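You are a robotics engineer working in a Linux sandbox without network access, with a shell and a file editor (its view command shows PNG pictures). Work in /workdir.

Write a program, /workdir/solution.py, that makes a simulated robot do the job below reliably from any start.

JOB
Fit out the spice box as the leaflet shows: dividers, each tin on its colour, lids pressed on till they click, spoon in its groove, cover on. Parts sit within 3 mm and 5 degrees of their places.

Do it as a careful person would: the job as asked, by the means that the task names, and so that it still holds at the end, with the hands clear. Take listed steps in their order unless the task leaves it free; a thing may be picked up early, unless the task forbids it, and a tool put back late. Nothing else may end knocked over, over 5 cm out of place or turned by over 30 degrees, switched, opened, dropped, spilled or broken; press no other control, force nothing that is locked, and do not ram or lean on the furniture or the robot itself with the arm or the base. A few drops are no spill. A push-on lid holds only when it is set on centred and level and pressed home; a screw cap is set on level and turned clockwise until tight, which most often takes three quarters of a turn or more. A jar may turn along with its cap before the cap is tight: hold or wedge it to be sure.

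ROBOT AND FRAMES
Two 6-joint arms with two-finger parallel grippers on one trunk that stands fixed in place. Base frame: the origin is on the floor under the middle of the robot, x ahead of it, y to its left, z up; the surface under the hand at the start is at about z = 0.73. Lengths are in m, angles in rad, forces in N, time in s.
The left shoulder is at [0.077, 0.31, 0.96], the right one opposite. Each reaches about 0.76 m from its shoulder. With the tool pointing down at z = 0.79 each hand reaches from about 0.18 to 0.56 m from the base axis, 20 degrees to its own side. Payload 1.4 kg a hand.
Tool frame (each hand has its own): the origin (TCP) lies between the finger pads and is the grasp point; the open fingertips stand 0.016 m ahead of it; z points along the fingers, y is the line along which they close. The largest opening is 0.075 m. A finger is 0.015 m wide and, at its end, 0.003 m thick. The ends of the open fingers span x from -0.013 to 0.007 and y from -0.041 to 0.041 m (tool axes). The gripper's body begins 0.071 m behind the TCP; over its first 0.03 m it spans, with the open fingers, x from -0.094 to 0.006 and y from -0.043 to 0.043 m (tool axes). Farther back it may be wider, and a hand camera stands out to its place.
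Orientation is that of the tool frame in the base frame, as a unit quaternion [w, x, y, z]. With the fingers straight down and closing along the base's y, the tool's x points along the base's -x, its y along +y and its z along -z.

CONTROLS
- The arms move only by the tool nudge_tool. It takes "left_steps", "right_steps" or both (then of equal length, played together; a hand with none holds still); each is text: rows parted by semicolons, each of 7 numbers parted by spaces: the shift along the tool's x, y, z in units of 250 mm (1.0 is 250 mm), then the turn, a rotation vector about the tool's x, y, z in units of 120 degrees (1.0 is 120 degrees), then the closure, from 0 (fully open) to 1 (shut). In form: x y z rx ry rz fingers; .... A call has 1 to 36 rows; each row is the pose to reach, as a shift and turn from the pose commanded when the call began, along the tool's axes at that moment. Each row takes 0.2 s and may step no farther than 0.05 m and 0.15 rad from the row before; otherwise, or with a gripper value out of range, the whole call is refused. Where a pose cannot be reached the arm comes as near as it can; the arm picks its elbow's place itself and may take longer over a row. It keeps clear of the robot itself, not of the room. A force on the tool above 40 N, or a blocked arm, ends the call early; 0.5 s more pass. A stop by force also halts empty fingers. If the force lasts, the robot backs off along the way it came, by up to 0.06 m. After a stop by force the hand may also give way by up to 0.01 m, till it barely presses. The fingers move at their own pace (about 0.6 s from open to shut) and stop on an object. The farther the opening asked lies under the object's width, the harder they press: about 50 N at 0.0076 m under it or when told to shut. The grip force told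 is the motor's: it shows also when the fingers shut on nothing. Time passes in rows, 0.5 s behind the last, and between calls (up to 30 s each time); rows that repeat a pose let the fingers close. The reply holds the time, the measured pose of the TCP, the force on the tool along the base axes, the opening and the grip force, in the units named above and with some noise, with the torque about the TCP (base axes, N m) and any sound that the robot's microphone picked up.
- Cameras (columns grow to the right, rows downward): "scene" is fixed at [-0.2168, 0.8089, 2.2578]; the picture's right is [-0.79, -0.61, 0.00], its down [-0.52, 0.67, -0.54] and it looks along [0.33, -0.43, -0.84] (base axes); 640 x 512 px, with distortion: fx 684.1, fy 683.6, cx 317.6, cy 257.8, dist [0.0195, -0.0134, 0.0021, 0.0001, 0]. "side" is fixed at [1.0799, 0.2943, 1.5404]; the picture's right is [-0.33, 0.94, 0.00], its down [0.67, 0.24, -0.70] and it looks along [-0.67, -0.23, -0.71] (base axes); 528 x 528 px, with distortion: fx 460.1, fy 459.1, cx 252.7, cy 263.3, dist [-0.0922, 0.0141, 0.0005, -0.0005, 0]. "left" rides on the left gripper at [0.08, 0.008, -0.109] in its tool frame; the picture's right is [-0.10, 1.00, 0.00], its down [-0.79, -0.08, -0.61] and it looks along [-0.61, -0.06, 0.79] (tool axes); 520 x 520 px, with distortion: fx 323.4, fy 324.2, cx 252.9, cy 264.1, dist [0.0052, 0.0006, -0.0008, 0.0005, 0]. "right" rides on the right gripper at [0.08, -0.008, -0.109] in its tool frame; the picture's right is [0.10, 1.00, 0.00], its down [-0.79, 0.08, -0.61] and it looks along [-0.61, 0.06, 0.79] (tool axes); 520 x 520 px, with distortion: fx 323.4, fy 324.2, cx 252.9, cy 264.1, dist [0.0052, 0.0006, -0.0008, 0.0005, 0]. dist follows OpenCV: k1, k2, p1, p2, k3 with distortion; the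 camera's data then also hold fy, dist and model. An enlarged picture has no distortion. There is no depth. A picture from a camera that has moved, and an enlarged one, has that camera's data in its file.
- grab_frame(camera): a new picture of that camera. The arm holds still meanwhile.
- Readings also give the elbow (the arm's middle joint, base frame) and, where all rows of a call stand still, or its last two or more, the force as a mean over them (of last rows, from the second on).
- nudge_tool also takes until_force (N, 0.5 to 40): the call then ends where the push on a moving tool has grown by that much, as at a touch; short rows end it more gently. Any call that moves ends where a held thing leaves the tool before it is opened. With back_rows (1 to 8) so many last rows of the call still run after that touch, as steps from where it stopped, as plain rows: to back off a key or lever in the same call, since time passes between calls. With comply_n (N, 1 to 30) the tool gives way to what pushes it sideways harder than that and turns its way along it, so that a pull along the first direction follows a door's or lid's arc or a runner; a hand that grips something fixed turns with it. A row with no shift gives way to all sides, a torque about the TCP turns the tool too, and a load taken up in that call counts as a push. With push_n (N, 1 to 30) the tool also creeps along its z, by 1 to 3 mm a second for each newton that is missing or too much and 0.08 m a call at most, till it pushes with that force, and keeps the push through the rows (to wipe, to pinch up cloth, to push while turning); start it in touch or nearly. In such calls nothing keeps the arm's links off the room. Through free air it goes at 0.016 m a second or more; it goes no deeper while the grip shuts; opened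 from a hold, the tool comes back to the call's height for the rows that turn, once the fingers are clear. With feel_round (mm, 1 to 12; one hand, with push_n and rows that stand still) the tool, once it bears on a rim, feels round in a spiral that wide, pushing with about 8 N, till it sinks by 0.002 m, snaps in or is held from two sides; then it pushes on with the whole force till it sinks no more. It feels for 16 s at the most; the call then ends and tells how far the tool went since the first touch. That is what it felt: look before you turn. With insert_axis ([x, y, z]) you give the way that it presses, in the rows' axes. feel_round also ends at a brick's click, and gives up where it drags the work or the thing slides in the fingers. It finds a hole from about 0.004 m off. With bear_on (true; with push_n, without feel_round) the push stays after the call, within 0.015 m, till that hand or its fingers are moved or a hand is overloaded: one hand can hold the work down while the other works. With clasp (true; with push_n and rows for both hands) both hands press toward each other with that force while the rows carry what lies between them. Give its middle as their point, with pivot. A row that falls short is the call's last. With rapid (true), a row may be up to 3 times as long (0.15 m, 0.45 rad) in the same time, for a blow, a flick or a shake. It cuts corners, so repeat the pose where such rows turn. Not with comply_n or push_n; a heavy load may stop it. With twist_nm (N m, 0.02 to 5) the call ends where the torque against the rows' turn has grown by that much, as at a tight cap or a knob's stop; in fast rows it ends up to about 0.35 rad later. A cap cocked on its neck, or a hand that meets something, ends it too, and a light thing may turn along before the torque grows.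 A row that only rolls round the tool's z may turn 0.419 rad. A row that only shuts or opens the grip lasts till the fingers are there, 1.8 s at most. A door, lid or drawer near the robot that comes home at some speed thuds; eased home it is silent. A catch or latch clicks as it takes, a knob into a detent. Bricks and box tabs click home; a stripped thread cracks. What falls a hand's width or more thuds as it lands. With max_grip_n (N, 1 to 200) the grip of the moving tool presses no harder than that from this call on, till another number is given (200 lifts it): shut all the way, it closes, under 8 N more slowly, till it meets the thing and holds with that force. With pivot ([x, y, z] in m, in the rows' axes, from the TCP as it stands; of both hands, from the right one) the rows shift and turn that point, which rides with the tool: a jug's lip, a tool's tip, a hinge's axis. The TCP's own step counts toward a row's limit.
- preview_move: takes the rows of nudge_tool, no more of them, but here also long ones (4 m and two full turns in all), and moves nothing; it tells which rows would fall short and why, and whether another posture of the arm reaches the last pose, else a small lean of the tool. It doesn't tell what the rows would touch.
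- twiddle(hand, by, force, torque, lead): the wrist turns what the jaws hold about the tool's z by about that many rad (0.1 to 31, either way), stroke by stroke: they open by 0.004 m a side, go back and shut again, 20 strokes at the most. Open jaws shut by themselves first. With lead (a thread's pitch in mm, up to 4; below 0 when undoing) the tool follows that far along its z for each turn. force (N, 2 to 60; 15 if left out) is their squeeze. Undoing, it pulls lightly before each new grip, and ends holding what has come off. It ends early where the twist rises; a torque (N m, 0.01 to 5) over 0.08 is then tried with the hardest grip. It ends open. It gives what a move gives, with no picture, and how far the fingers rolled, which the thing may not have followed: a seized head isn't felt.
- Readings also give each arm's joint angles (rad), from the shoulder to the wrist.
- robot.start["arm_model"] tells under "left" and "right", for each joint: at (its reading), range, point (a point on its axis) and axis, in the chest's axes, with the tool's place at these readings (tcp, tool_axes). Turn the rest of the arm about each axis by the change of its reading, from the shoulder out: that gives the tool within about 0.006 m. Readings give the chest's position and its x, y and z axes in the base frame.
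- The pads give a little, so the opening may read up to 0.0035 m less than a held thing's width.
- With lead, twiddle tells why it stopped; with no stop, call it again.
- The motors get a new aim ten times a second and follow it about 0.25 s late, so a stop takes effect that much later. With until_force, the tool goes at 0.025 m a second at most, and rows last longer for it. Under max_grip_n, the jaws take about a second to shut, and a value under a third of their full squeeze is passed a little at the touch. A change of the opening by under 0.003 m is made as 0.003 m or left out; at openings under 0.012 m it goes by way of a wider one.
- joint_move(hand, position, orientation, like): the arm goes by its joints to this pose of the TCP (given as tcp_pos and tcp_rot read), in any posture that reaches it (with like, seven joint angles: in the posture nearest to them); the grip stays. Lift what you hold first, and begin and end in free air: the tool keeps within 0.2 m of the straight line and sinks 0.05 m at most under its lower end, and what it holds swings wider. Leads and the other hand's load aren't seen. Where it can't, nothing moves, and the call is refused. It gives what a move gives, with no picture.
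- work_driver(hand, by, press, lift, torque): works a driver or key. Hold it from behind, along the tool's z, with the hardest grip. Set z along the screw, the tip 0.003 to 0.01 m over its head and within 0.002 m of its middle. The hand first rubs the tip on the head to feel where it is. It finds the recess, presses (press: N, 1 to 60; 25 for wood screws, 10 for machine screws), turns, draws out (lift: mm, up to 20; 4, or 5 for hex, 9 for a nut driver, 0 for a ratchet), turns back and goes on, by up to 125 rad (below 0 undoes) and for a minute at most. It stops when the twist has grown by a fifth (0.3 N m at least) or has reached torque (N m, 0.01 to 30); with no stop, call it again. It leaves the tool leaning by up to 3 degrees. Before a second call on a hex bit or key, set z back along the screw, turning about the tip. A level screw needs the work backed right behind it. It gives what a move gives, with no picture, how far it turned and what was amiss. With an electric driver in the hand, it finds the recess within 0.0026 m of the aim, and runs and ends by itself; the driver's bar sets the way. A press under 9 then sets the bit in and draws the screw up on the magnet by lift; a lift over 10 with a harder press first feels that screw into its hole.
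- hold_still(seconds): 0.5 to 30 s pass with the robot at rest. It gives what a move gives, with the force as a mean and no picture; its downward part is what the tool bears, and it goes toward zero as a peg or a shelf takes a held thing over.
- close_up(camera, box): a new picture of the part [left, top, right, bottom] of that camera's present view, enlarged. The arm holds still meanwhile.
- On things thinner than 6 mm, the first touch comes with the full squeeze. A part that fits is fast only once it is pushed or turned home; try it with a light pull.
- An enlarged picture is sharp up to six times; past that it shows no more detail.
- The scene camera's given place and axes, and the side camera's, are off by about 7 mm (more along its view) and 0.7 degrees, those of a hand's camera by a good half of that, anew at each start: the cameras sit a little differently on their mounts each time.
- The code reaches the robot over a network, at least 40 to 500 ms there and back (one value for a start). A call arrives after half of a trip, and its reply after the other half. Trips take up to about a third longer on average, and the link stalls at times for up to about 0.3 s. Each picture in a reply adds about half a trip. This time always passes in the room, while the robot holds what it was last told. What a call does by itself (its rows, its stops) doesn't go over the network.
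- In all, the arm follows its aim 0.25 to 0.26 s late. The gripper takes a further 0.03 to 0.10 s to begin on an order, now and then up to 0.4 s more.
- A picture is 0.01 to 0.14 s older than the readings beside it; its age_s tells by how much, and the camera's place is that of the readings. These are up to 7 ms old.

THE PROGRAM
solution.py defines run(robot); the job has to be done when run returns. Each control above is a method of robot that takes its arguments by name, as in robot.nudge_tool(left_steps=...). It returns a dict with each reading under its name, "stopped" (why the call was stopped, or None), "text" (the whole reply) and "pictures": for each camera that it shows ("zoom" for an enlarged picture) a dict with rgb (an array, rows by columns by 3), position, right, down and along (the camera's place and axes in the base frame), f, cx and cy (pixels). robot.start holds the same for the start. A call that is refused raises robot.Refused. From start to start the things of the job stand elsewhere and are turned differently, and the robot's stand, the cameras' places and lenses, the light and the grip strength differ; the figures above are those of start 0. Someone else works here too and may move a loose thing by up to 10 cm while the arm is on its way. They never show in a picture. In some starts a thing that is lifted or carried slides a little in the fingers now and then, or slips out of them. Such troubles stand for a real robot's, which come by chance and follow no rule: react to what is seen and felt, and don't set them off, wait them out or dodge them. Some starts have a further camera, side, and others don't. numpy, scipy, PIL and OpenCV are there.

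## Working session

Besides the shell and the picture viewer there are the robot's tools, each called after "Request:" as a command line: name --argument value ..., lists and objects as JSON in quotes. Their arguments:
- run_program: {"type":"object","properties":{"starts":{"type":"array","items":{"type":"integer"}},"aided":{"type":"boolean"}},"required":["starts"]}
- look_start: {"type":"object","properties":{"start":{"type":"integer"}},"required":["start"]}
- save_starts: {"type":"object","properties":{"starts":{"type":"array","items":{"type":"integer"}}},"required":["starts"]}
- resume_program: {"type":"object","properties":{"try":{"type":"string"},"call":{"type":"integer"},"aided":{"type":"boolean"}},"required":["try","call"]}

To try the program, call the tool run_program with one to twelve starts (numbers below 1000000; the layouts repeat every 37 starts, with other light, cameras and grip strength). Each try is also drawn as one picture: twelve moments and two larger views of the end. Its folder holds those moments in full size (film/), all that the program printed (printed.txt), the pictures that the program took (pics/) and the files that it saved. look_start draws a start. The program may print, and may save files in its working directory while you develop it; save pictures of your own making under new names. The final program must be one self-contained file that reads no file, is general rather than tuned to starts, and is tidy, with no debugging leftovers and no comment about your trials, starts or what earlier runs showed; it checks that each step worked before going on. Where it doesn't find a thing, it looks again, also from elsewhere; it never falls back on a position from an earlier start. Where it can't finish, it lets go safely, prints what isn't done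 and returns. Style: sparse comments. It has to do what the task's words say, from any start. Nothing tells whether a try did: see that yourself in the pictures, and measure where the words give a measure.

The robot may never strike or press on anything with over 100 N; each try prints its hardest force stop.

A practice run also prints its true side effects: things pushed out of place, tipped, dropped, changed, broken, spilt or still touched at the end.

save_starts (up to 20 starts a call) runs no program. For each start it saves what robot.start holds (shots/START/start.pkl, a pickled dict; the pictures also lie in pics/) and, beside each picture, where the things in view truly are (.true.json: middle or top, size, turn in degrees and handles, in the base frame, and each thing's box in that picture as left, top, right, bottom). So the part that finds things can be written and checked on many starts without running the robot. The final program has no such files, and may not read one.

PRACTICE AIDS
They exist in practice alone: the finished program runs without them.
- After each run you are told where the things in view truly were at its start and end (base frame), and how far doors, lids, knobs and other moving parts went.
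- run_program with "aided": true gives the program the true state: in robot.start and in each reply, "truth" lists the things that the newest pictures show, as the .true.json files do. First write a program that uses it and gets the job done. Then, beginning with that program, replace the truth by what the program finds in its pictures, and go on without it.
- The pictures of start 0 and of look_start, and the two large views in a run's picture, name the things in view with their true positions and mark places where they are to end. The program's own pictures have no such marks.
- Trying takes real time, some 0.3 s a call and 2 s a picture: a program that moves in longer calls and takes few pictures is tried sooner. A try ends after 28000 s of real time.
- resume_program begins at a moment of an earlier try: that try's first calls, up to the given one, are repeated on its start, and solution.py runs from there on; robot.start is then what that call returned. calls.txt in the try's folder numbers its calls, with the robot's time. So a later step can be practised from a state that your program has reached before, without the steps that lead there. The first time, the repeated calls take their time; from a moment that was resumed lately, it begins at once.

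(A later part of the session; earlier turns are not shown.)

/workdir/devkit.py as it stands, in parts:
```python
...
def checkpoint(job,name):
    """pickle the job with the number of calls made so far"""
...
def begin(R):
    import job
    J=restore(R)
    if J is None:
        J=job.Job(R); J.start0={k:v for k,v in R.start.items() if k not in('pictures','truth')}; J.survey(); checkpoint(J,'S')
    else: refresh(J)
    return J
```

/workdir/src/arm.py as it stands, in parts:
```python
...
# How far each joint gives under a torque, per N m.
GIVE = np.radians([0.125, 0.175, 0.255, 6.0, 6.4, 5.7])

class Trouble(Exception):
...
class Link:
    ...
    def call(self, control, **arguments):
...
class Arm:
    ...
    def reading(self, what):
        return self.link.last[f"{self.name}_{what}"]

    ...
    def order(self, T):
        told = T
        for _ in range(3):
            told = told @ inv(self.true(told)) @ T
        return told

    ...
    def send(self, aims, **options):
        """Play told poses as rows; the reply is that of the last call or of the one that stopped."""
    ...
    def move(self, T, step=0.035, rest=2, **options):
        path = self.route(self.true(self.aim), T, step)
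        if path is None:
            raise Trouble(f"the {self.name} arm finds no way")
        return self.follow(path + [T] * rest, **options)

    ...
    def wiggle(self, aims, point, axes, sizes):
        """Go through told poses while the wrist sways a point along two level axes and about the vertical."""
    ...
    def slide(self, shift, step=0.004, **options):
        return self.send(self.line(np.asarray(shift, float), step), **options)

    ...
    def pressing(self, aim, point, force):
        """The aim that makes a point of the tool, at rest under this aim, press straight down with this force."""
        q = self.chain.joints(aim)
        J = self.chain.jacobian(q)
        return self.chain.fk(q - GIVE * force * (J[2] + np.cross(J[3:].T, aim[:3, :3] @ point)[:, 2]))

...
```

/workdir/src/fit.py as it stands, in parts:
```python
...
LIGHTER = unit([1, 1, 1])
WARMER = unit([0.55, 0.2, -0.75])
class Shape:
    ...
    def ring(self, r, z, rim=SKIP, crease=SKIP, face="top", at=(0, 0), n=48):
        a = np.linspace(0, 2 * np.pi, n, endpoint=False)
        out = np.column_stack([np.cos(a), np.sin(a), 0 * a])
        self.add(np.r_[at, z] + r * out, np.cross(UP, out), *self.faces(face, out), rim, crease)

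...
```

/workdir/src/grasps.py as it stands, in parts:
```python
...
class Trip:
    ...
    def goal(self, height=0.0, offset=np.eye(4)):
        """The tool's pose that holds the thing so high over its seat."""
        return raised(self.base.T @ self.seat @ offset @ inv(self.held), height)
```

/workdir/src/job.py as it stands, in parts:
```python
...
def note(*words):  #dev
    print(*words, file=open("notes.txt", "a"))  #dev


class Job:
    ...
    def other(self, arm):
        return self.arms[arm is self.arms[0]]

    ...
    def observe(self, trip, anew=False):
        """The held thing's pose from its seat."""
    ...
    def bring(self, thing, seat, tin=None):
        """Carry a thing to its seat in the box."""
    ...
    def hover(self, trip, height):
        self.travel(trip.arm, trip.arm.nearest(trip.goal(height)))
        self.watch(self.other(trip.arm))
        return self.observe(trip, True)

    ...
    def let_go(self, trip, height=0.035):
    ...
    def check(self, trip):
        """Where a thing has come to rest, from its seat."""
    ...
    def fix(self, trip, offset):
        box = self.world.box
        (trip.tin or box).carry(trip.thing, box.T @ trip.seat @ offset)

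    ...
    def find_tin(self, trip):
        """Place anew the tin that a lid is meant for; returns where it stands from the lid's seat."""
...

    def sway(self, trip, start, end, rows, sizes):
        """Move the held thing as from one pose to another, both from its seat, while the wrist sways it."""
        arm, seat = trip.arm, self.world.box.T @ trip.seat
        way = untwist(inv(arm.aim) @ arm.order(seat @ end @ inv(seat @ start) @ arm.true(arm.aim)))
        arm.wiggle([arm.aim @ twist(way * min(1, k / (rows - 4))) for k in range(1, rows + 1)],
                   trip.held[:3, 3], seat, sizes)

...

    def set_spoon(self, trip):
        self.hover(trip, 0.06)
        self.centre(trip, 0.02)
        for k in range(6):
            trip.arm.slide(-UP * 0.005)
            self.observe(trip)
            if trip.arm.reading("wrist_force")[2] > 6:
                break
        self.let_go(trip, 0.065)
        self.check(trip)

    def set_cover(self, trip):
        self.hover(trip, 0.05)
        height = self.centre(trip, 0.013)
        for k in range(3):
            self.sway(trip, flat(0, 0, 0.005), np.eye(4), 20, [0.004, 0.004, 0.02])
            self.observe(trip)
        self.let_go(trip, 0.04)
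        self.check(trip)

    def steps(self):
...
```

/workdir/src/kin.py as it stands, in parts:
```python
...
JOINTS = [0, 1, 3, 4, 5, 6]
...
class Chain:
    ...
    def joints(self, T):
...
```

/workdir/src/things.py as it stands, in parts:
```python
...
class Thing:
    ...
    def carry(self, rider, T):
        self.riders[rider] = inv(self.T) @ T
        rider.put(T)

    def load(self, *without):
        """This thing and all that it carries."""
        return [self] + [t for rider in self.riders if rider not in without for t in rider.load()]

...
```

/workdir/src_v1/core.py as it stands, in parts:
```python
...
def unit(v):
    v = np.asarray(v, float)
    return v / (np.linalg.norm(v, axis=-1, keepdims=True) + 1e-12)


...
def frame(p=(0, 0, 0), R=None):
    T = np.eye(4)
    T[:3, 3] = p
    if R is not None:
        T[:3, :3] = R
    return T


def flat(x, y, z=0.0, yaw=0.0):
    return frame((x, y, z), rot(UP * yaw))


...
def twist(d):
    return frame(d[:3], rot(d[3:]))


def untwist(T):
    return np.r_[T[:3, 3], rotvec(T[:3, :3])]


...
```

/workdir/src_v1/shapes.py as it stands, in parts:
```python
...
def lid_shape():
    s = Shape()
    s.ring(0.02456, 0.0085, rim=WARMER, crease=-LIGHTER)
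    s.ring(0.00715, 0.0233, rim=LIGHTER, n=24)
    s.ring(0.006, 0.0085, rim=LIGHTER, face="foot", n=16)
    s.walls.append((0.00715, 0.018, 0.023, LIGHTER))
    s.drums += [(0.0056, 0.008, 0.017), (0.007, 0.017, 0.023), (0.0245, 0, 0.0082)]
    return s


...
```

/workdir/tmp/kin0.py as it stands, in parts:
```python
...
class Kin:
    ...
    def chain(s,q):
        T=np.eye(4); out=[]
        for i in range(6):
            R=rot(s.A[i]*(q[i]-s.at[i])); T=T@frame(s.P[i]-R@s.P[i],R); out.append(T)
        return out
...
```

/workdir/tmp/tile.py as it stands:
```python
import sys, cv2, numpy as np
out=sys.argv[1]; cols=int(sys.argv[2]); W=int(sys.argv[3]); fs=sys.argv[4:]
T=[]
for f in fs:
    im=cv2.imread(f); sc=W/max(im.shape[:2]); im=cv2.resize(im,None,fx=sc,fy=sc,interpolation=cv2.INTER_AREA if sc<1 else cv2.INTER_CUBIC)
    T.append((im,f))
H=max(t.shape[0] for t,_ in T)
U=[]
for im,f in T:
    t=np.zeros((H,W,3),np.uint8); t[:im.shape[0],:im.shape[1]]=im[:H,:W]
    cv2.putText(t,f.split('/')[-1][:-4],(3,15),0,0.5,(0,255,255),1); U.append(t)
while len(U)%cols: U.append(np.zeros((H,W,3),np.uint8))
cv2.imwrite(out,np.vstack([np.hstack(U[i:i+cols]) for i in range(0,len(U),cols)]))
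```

View /workdir/runs/030_start0/film.png

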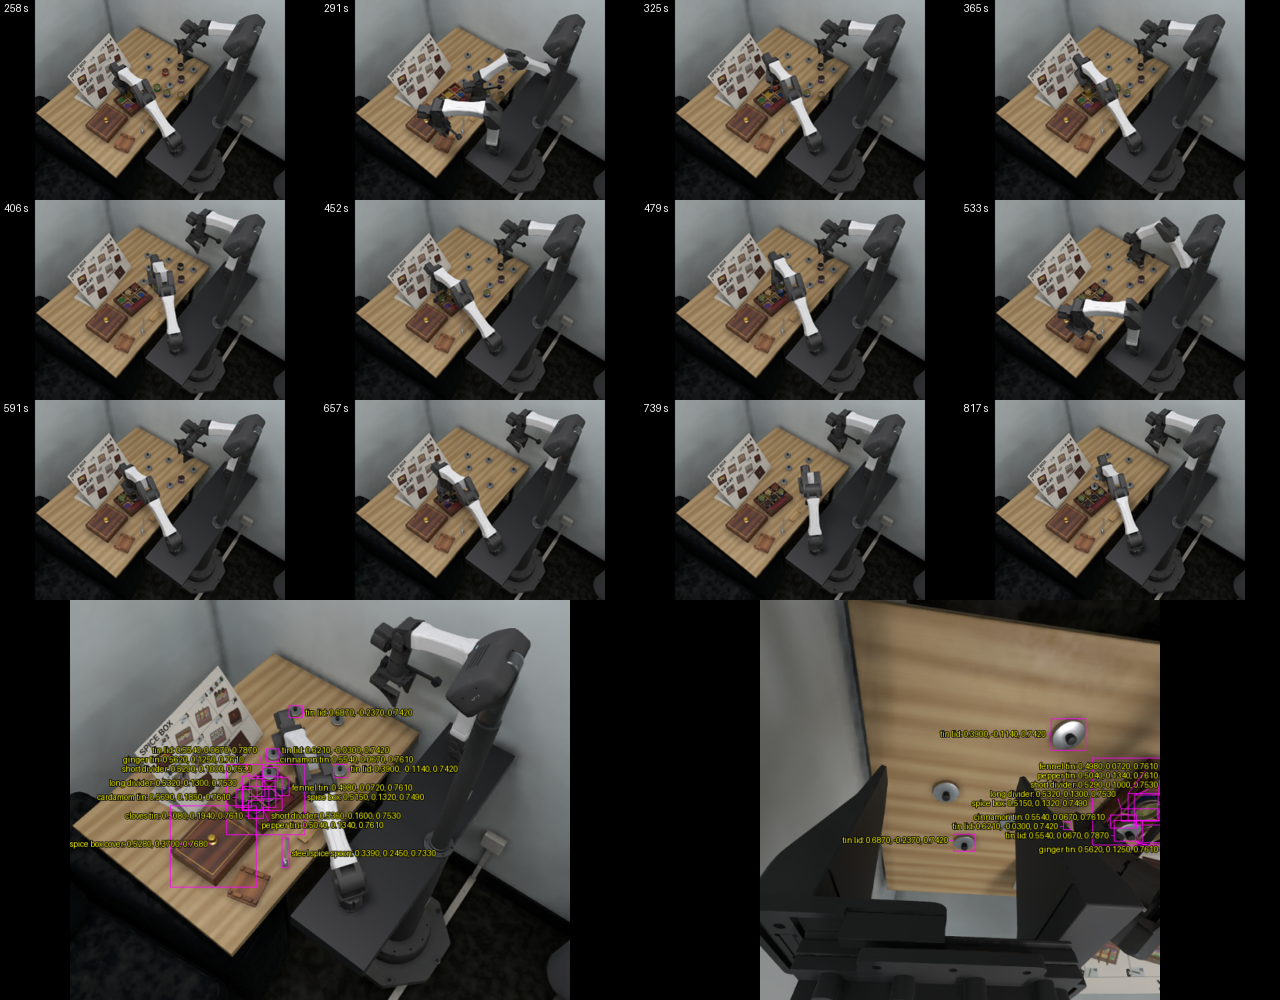

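```bash
cd /workdir && python tmp/tile.py tmp/a.jpg 4 400 runs/030*/pics/{461_left,464_left,468_left,473_left,462_zoom,465_zoom,469_zoom,474_zoom,478_left,482_left,487_left,454_left,479_zoom,483_zoom}.png
```

```text
(no output)
```

View /workdir/tmp/a.jpg

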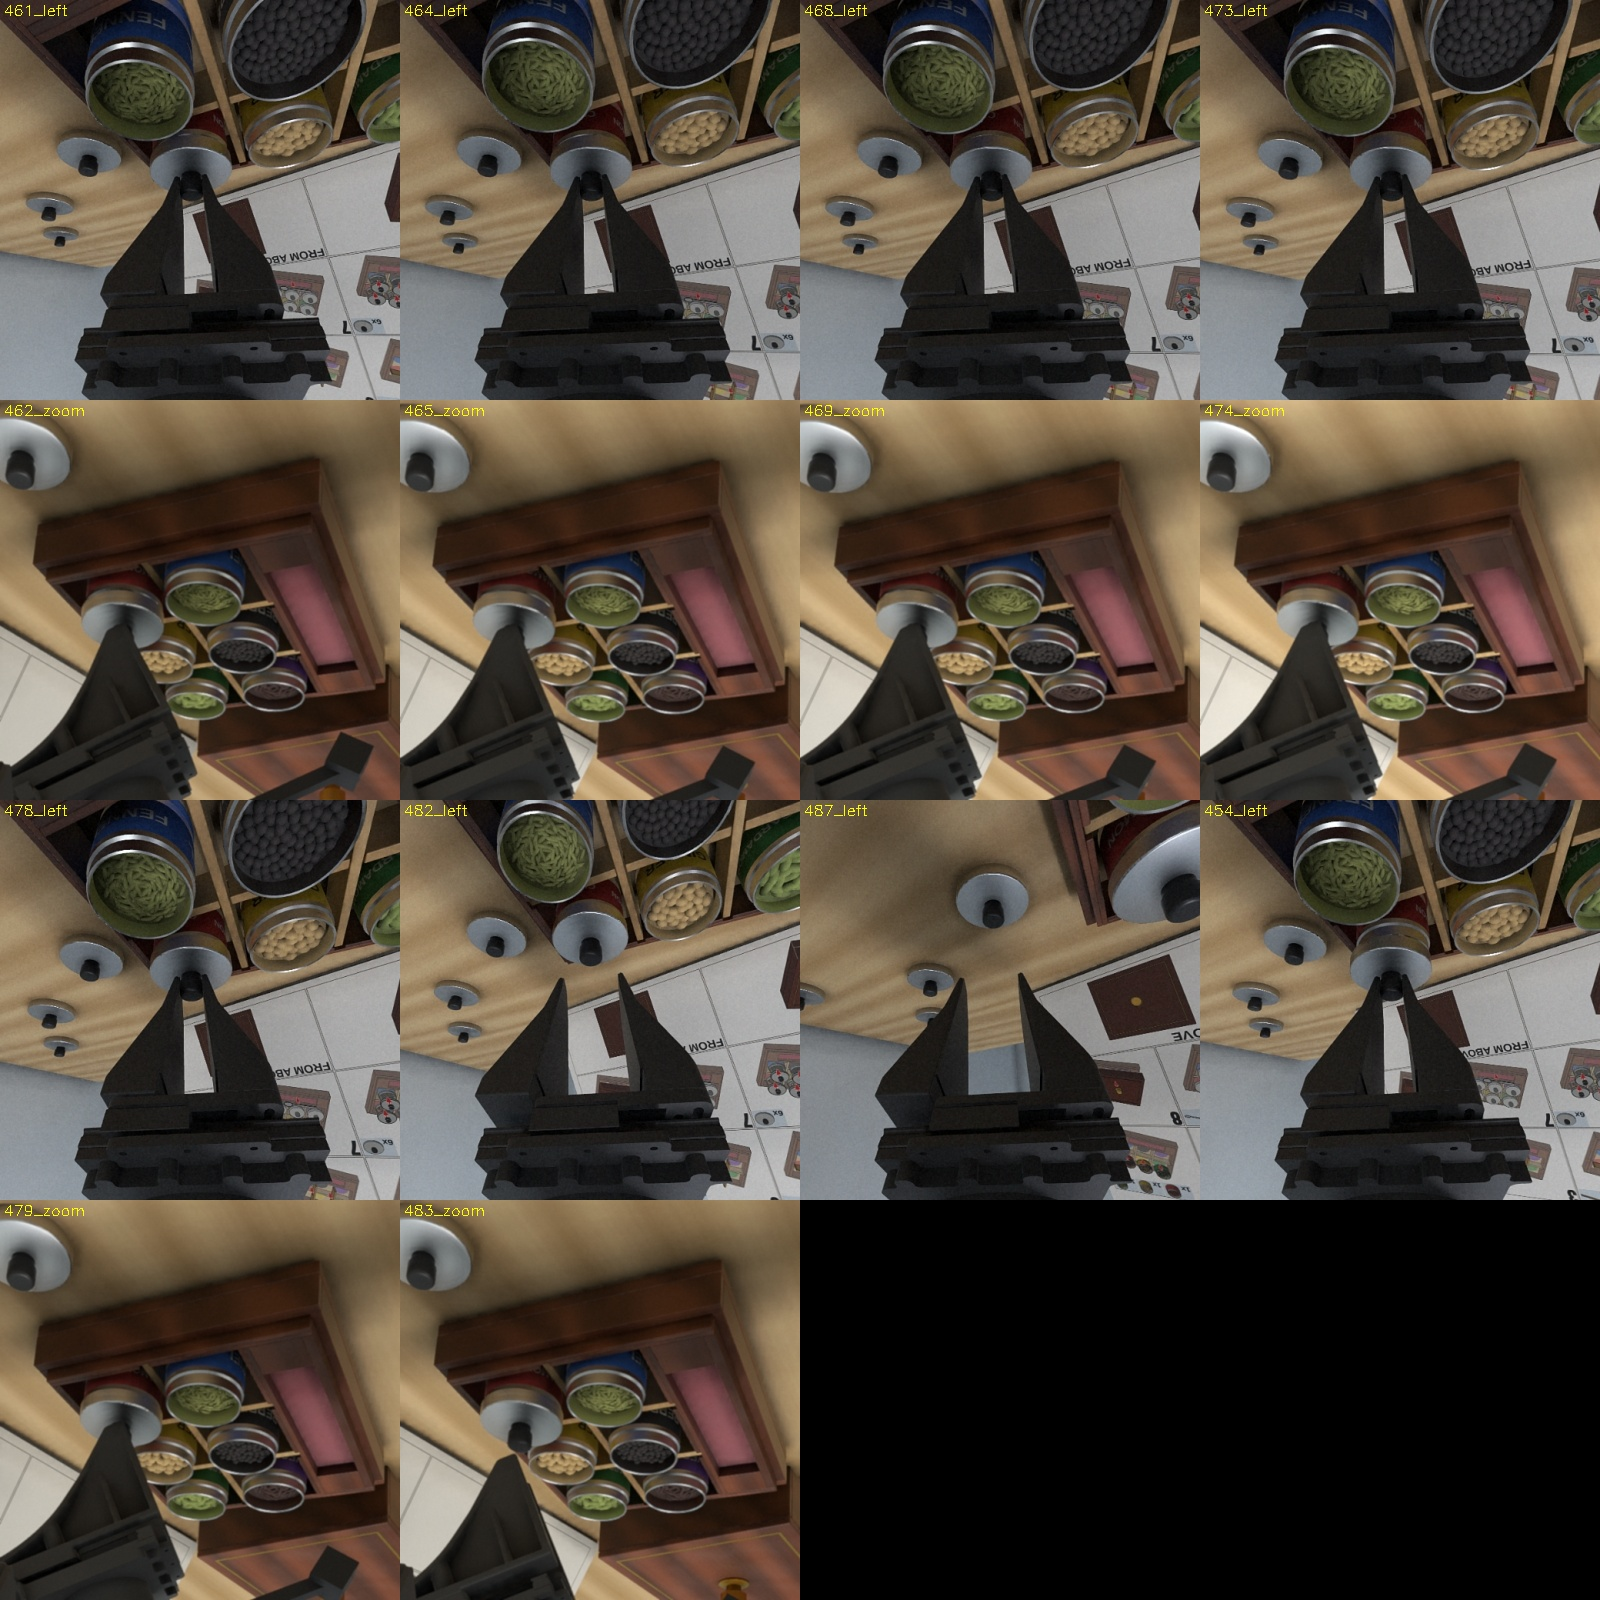

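```bash
cd /workdir && python - <<'E'
import pickle
for run in('030','026'):
    L=pickle.load(open(f'/workdir/runs/{run}_start0/log.pkl','rb'))
    for i,(n,k,r,t) in enumerate(L):
        if r.get('heard') or 'heard' in r.get('text',''): print(run,i,n,r.get('heard'),r.get('left_wrist_force'))
E
tail -62 runs/026*/notes.txt | cut -c1-130 | grep -v "^  push None \[('t', [0-9.]*)\]"; ls runs/030*
```

```text
026 382 nudge_tool snap [-1.0, 0.3, 24.0]
  obs 5.3 -0.6 3.7 0.8 -0.5 0.1 | 0.55/50 3.1 -0.0 1.7 0.2 -0.7 -0.0 | box 0.52/36 0.26/96 moved -0.8 3.0 -0.7 0.2 -0.2 -0.0 | F 2
  obs 2.1 -3.9 1.7 0.6 -0.1 0.2 | 0.47/43 2.5 0.1 1.9 0.3 0.1 -0.0 | box 0.45/35 0.24/90 moved -1.5 3.6 0.1 -0.0 -0.0 -0.3 | F 26.
  obs -2.8 -6.9 -1.1 0.3 1.4 1.0 | 0.56/36 0.9 0.2 2.8 0.3 1.1 -0.0 | box 0.59/47 0.26/97 moved -3.6 3.9 -1.6 0.4 0.2 -0.6 | F 28.
  obs -8.7 -6.1 -6.8 0.6 2.8 0.4 | 0.67/31 0.3 0.3 3.0 0.3 2.2 -0.0 | box 0.43/35 0.26/97 moved 2.9 3.9 1.6 0.4 -0.1 0.5 | F 34.5 
  push stopped in row 5 (left hand): the force on the tool passed its limit at 40 N (the readings are from after the stop); the co
  obs -8.7 -11.8 2.9 0.5 0.8 0.5 | 0.54/52 1.2 0.2 2.5 0.3 1.5 -0.0 | box 0.48/50 0.27/96 moved -4.0 6.5 1.1 0.3 -0.1 -0.1 | F 15.
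  rests 3.8 -0.5 1.8 0.4 -0.5 -0.0 | 0.23/34 box 0.65/91 0.34/120 moved 6.0 4.0 0.2 -0.1 -0.1 0.3 c 485
lid left final cost 0.43 lean 15 t 858.1 call 486
 seen 0.92 69 -0.6 2.6 -2.1 0.0 0.0 0.0
 trim 6 1.0 -0.6 1.0 -0.0
 grip 0.0132 50.0
  obs -5.4 1.0 46.3 0.0 -0.6 -0.3 | 0.74/67 2.9 0.1 2.2 0.2 -1.5 -0.0 | box 0.70/86 0.53/204 moved 0.7 5.3 0.4 0.2 -0.1 -0.2 | F 1
  tin 0.55 115 0.3 0.7 -0.6 -0.0 -0.0 -0.0
  obs 0.4 -1.0 11.4 0.3 1.1 -0.2 | 0.71/60 2.0 0.1 2.8 0.2 -0.8 -0.0 | box 0.79/81 0.52/196 moved -0.1 -1.2 0.4 0.2 -0.3 -0.0 | F 
  trim 1 -0.1 0.4 0.9 0.1
  obs 1.3 -1.1 10.3 0.3 0.8 -0.2 | 0.74/64 2.3 0.1 2.6 0.2 -1.0 -0.0 | box 0.81/79 0.51/190 moved 0.1 0.1 0.6 0.2 -0.2 0.0 | F 0.4
  obs 1.1 -1.1 6.6 0.3 0.6 -0.1 | 0.70/62 2.0 0.2 3.0 0.2 -1.2 -0.0 | box 0.78/76 0.50/187 moved 0.1 -0.1 0.3 0.2 -0.2 -0.0 | F 2.
  obs 0.5 -0.6 1.2 0.4 -0.1 -0.1 | 0.62/55 2.3 0.3 3.1 0.2 -2.0 -0.0 | box 0.79/86 0.51/192 moved -0.5 0.4 0.4 0.2 -0.3 0.1 | F 6.
  obs 0.8 -0.8 1.0 0.3 0.0 -0.1 | 0.65/56 2.2 0.3 3.1 0.2 -1.8 -0.0 | box 0.80/85 0.51/191 moved -0.6 -0.3 -1.3 0.1 -0.3 0.1 | F 1
  obs 4.2 -0.4 -1.5 0.4 1.8 0.1 | 0.59/41 1.5 0.2 3.3 0.2 -0.4 -0.0 | box 0.74/69 0.50/188 moved 1.1 -3.7 -0.4 0.7 -0.4 -0.3 | F 1
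  push None [('t', 911.6), ('heard', 'snap')]
  obs 0.8 -0.1 -0.7 0.3 -0.1 -0.0 | 0.56/48 -1.4 0.4 5.0 0.2 -1.7 -0.0 | box 0.62/60 0.51/191 moved -0.1 -0.1 -1.2 -0.0 -0.2 0.2 |
  obs 4.4 1.0 -3.0 0.3 1.6 0.1 | 0.53/20 -4.1 0.6 7.1 0.2 -0.0 -0.0 | box 0.56/48 0.50/189 moved 0.9 -6.9 0.7 -0.0 -0.2 -0.1 | F 2
  obs 10.8 1.7 -7.3 0.2 1.9 0.2 | 0.56/14 -3.4 0.5 6.7 0.2 0.2 -0.0 | box 0.64/49 0.51/190 moved 0.6 -6.5 0.1 -0.1 -0.1 -0.1 | F 2
  rests 3.6 -0.1 0.3 2.1 -0.6 0.0 | 0.50/73 box 0.53/53 0.49/187 moved -1.9 -2.2 -0.7 -0.1 -0.1 0.4 c 534
lid right final cost 0.87 lean 25 t 926.7 call 535
 seen 0.89 67 -0.3 -3.5 0.6 -0.0 -0.0 0.0
 trim 6 -4.0 0.9 -1.1 0.1
 grip 0.0135 50.5
  obs -13.2 -9.5 40.5 -0.1 0.7 0.4 | 0.35/36 -4.1 -0.5 -1.5 -1.1 0.6 0.1 | box 0.23/75 0.47/178 moved -7.6 1.7 0.5 -0.1 0.1 -0.4 |
  tin 0.28 60 0.7 0.2 -0.0 -0.0 -0.0 -0.0
  obs -10.9 0.0 8.6 -0.5 0.6 -1.0 | 0.38/40 -5.5 -0.6 -0.1 -1.1 0.4 0.2 | box 0.26/86 0.46/169 moved -0.3 7.9 0.5 -0.3 0.1 0.3 | F
  trim 6 -0.4 -0.7 -1.2 0.0
  obs -3.0 5.1 8.6 -0.6 -2.7 -0.4 | 0.44/45 -5.1 -0.7 -0.4 -1.1 0.1 0.2 | box 0.29/98 0.45/167 moved 0.1 6.1 0.4 -0.5 -0.0 0.3 | F
  obs -7.9 9.6 8.7 -1.0 -1.4 -0.5 | 0.47/47 -4.9 -0.7 -0.8 -1.0 1.0 0.1 | box 0.45/153 0.45/161 moved -1.2 6.1 -1.7 -0.6 0.4 0.1 |
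  obs -9.8 17.1 5.5 -0.2 -0.5 -0.5 | 0.48/50 -5.5 -0.7 -0.5 -1.0 1.7 0.1 | box 0.41/137 0.48/165 moved 4.3 7.0 0.8 0.2 0.2 0.0 | F
  obs -10.6 16.3 4.9 -0.3 -0.9 -0.4 | 0.40/37 -6.5 -0.6 0.4 -1.1 2.4 0.1 | box 0.38/128 0.52/170 moved -1.0 -0.1 -0.4 -0.3 -0.2 -0
  obs -9.2 17.4 2.5 -0.5 0.8 -0.2 | 0.40/38 -6.9 -0.5 -0.1 -1.1 4.4 0.1 | box 0.34/113 0.49/161 moved 1.2 0.0 -0.3 -0.5 -0.2 -0.0 
  obs -7.1 18.4 2.6 -0.5 2.4 0.1 | 0.33/30 -8.4 -0.3 1.2 -1.2 6.4 0.1 | box 0.36/119 0.46/147 moved 0.5 -0.8 -1.0 -0.3 0.0 -0.2 | 
  obs -1.9 21.3 -1.7 -0.2 0.1 0.4 | 0.30/21 -7.0 -0.2 0.5 -1.2 4.6 0.1 | box 0.29/97 0.48/157 moved 1.7 -0.4 -0.5 -0.3 0.0 -0.1 | 
  obs 2.6 22.8 -8.7 -0.2 0.3 0.2 | 0.35/20 -6.2 -0.2 -0.2 -1.2 4.7 0.1 | box 0.35/116 0.48/158 moved 3.8 -1.9 0.3 -0.4 -0.0 0.1 | 
  rests 1.5 4.4 -3.8 -0.2 0.1 0.0 | 0.24/22 box 0.49/169 0.46/165 moved -0.7 -1.8 0.7 0.2 -0.1 0.1 c 588
lid right relay cost 0.03 lean 5 t 1002.1 call 589
 seen 0.92 68 -0.2 1.4 1.4 -0.0 -0.0 0.0
 trim 6 -1.8 0.7 -0.9 0.3
 grip 0.0 35.0
calls.txt
film
film.png
log.pkl
notes.txt
pics
printed.txt
solution.py
```

```bash
cd /workdir && python - <<'E'
def sub(f,a,b,n=1):
    s=open(f).read(); assert a in s,(f,a); open(f,'w').write(s.replace(a,b,n))
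sub('src/arm.py','[0.125, 0.175, 0.255, 6.0, 6.4, 5.7]','[0.15, 0.22, 0.32, 6.0, 6.4, 5.7]')
s=open('src/job.py').read()
a=s.index('    def sway(self'); b=s.index('    def set_spoon')
s=s[:a]+'''    def sway(self, trip, X, rows, sizes):
        """Aim the held thing at a pose from its seat, slowly, while the wrist sways it."""
        arm = trip.arm
        way = untwist(inv(arm.aim) @ arm.order(trip.goal(0, X)))
        arm.wiggle([arm.aim @ twist(way * min(1, k / (rows - 4))) for k in range(1, rows + 1)],
                   trip.held[:3, 3], trip.base.T @ trip.seat, sizes)

    def truth(self, trip):  #dev
        r = self.link.call("grab_frame", camera=self.other(trip.arm).name); p = (trip.base.T @ trip.seat)[:2, 3]  #dev
        note("   TRUTH", [(t["name"], t["centre"]) for t in r.get("truth", []) if np.linalg.norm(t["centre"][:2] - p) < 0.02], [t for t in r.get("truth", []) if "lid" in t["name"]][:1] if not hasattr(self, "shown") else ""); self.shown = 1  #dev

    def set_lid(self, trip):
        arm, sizes, bias = trip.arm, [0.004, 0.004, 0], np.zeros(2)
        self.hover(trip, 0.04)
        inward = (self.world.box.T @ trip.seat)[:2, :2].T @ unit(arm.chain.base - trip.target[:2, 3])
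        tilt = frame(R=rot(0.07 * np.cross(UP, np.r_[inward, 0])))
        for attempt in range(5):
            hook = self.find_tin(trip) + 0.0012 * inward
            arm.move(trip.goal(0.02, flat(*hook) @ tilt), 0.01, 0)
            self.sway(trip, flat(*(hook + bias), 0.009) @ tilt, 14, sizes)
            X = self.observe(trip)
            bias -= 0.7 * (X[:2, 3] - hook)
            self.sway(trip, flat(*(hook + bias), 0.0125 - X[2, 3]) @ tilt, 28, sizes)
            lag, X = X[2, 3] - 0.009, self.observe(trip)
            if X[2, 3] < 0.0058:
                break
            arm.slide(UP * 0.02)
            self.observe(trip)
        else:
            raise Trouble("the lid does not go onto its tin")
        self.sway(trip, flat(*bias, -lag), 16, sizes)
        self.observe(trip)
        self.truth(trip)  #dev
        rest, self.link.sounds, last = arm.aim, "", 0
        for force in (10, 18, 22, 26, 29, 32, 35):
            arm.send([arm.pressing(rest, trip.held[:3, 3], f) for f in np.linspace(last, force, 7)[1:]])
            note("  push", force, arm.reading("wrist_force"), self.link.sounds, np.degrees(np.array(arm.reading("joint angles"))[JOINTS] - arm.chain.joints(rest)))  #dev
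            last = force
            if self.link.sounds or np.linalg.norm(arm.reading("wrist_force")) > 34:
                break
        self.truth(trip)  #dev
        arm.send([arm.pressing(rest, trip.held[:3, 3], f) for f in np.linspace(last, 0, 12)])
        self.observe(trip)
        self.truth(trip)  #dev
        arm.slide(UP * (lag + 0.007), 0.002)
        self.observe(trip)
        self.truth(trip)  #dev
        self.sway(trip, flat(*bias, -lag), 16, sizes)
        self.observe(trip)
        self.let_go(trip)
        X = self.check(trip)
        self.truth(trip)  #dev
        trip.base.carry(trip.tin, trip.base.T @ trip.seat @ flat(*X[:2, 3], -0.035))
        self.fix(trip, flat(*X[:2, 3]))

'''+s[b:]
open('src/job.py','w').write(s)
sub('src/job.py','''        for k in range(3):
            self.sway(trip, flat(0, 0, 0.005), np.eye(4), 20, [0.004, 0.004, 0.02])''','''        for k in range(3):
            self.sway(trip, flat(0, 0, 0.005 - 0.005 * k), 20, [0.004, 0.004, 0.02])''')
sub('src/shapes.py','''    s.ring(0.02456, 0.0085, rim=WARMER, crease=-LIGHTER)
''','''    s.ring(0.02456, 0.0085, rim=WARMER, crease=-LIGHTER, n=80)
''')
E
cat > solution.py <<'E'
import sys; sys.path.insert(0,'/workdir')
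from devkit import *
from job import *
@harness
def run(R):
    J=begin(R)
    for i,step in enumerate(J.steps()):
        if not step[0].done and i in(9,11,12):
            J.bring(*step); checkpoint(J,str(i))
E
```

```text
(no output)
```

Request:
resume_program --try "026_start0" --call 378 --aided true

```text
start 0: the program ran to its end; ended at 809 s after 58 calls; force stops 0; side effects: none; picture: runs/031_start0/film.png
truly, at the start (base frame, m): spice box middle [0.515, 0.132, 0.749], turned -97.0 degrees; long divider middle [0.387, 0.411, 0.749], turned -75.0 degrees; short divider middle [0.355, 0.402, 0.749], turned -75.0 degrees; short divider middle [0.322, 0.393, 0.749], turned -75.0 degrees; cardamom tin middle [0.441, -0.033, 0.751], turned -157.0 degrees; ginger tin middle [0.277, -0.081, 0.751], turned -19.0 degrees; cinnamon tin middle [0.477, -0.176, 0.751], turned -102.0 degrees; cloves tin middle [0.352, -0.193, 0.751], turned 137.0 degrees; pepper tin middle [0.421, -0.284, 0.751], turned -115.0 degrees; fennel tin middle [0.362, -0.037, 0.751], turned 23.0 degrees; steel spice spoon middle [0.339, 0.245, 0.733], turned 124.0 degrees; spice box cover middle [0.528, 0.37, 0.768], turned -88.0 degrees; tin lid middle [0.555, -0.028, 0.742], turned 154.0 degrees; tin lid middle [0.39, -0.114, 0.742], turned -167.0 degrees; tin lid middle [0.335, -0.327, 0.742], turned -169.0 degrees; tin lid middle [0.687, -0.237, 0.742], turned -78.0 degrees
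truly, at the end (base frame, m): spice box middle [0.515, 0.132, 0.749], turned -97.0 degrees; long divider middle [0.532, 0.13, 0.753], turned 83.0 degrees; short divider middle [0.529, 0.1, 0.753], turned 173.0 degrees; short divider middle [0.536, 0.16, 0.753], turned 173.0 degrees; cardamom tin middle [0.569, 0.185, 0.761], turned -164.0 degrees; ginger tin middle [0.562, 0.125, 0.761], turned 19.0 degrees; cinnamon tin middle [0.556, 0.067, 0.761], turned -76.0 degrees; cloves tin middle [0.508, 0.194, 0.761], turned 160.0 degrees; pepper tin middle [0.504, 0.134, 0.761], turned -48.0 degrees; fennel tin middle [0.498, 0.072, 0.761], turned 16.0 degrees; steel spice spoon middle [0.339, 0.245, 0.733], turned 124.0 degrees; spice box cover middle [0.528, 0.37, 0.768], turned -88.0 degrees; tin lid middle [0.555, -0.028, 0.742], turned 154.0 degrees; tin lid middle [0.456, -0.116, 0.742], turned -170.0 degrees; tin lid middle [0.556, 0.067, 0.787], turned -101.0 degrees; tin lid middle [0.687, -0.237, 0.742], turned -78.0 degrees
restored, off by 0.0004
9@430     ~~~~~~~^^^^^^^
  File "/workdir/src/job.py", line 246, in bring
    self.pick(trip)
    ~~~~~~~~~^^^^^^
  File "/workdir/src/job.py", line 162, in pick
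    raise Trouble(f"the {thing.name} was missed")
arm.Trouble: the lid was missed
```

```bash
cd /workdir; cat runs/031*/notes.txt | sed 's/|.*| F/F/' | cut -c1-300 | head -90
```

```text
lid right relay cost 0.02 lean 0 bend 1.92 1.15 t 689.0 call 378
 seen 0.91 97 2.8 -1.5 1.4 -0.0 -0.0 0.0
 trim 1 0.4 -0.6 1.4 -0.2
 grip 0.0135 49.9
lid left final cost 0.96 lean 25 bend 1.52 0.93 t 724.6 call 389
 seen 0.93 99 1.0 2.0 -0.2 -0.0 -0.0 0.0
 trim 0 -0.6 0.5 0.8 0.0
 grip 0.0135 50.1
  obs -1.0 -0.0 37.7 0.4 1.0 -0.0 F 0.4 c 399
   tin 0.71/168 [ 0.  -1.6] z -0.4
  obs -1.4 -2.9 8.8 -0.2 -4.8 0.0 F 1.7 c 403
  obs 1.0 -3.8 5.1 -0.3 -4.1 -0.2 F 1.2 c 406
  obs 2.4 -1.2 2.0 0.2 -0.2 -0.2 F 2.1 c 409
   TRUTH [('cinnamon tin', [0.558, 0.064, 0.761]), ('tin lid', [0.558, 0.065, 0.789])] [{'name': 'tin lid', 'centre': [0.555, -0.028, 0.742], 'size': [0.052, 0.05, 0.024], 'yaw': 154.0, 'tilt': 0, 'foot_top_z': [0.73, 0.754]}]
  push 10 [3.6, -2.2, 15.2]  [ 0.1  0.2  0.2 -0.4  0.1  0. ]
  push 18 [4.4, -3.0, 21.8] snap [ 0.1  0.4  1.  -0.6 -0.1  0. ]
   TRUTH [('cinnamon tin', [0.557, 0.065, 0.761]), ('tin lid', [0.557, 0.065, 0.787])] 
  obs 1.3 -1.1 0.1 0.3 -0.9 -0.2 F 2.5 c 416
   TRUTH [('cinnamon tin', [0.556, 0.066, 0.761]), ('tin lid', [0.556, 0.065, 0.787])] 
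  obs 0.4 -0.8 3.8 0.6 -0.1 -0.1 F -1.7 c 420
   TRUTH [('cinnamon tin', [0.555, 0.066, 0.764]), ('tin lid', [0.556, 0.066, 0.791])] 
  obs -0.1 0.1 0.7 0.4 0.2 -0.1 F 1.0 c 424
  rests 0.2 -0.0 0.3 1.0 -0.7 -0.1 | 0.80/163 | 0.59/733 0.1 0.0 -0.1 -0.0 -0.0 -0.0 0.77/590 -0.2 0.3 1.4 0.0 -0.0 -0.0 c 428
   TRUTH [('cinnamon tin', [0.556, 0.067, 0.761]), ('tin lid', [0.556, 0.067, 0.787])] 
lid left final cost 0.69 lean 20 bend 0.91 0.97 t 793.0 call 430
 seen 0.93 100 -0.8 2.6 -1.8 0.0 0.0 -0.0
 trim 1 0.6 -0.1 0.8 0.0
 grip 0.0 34.8
```

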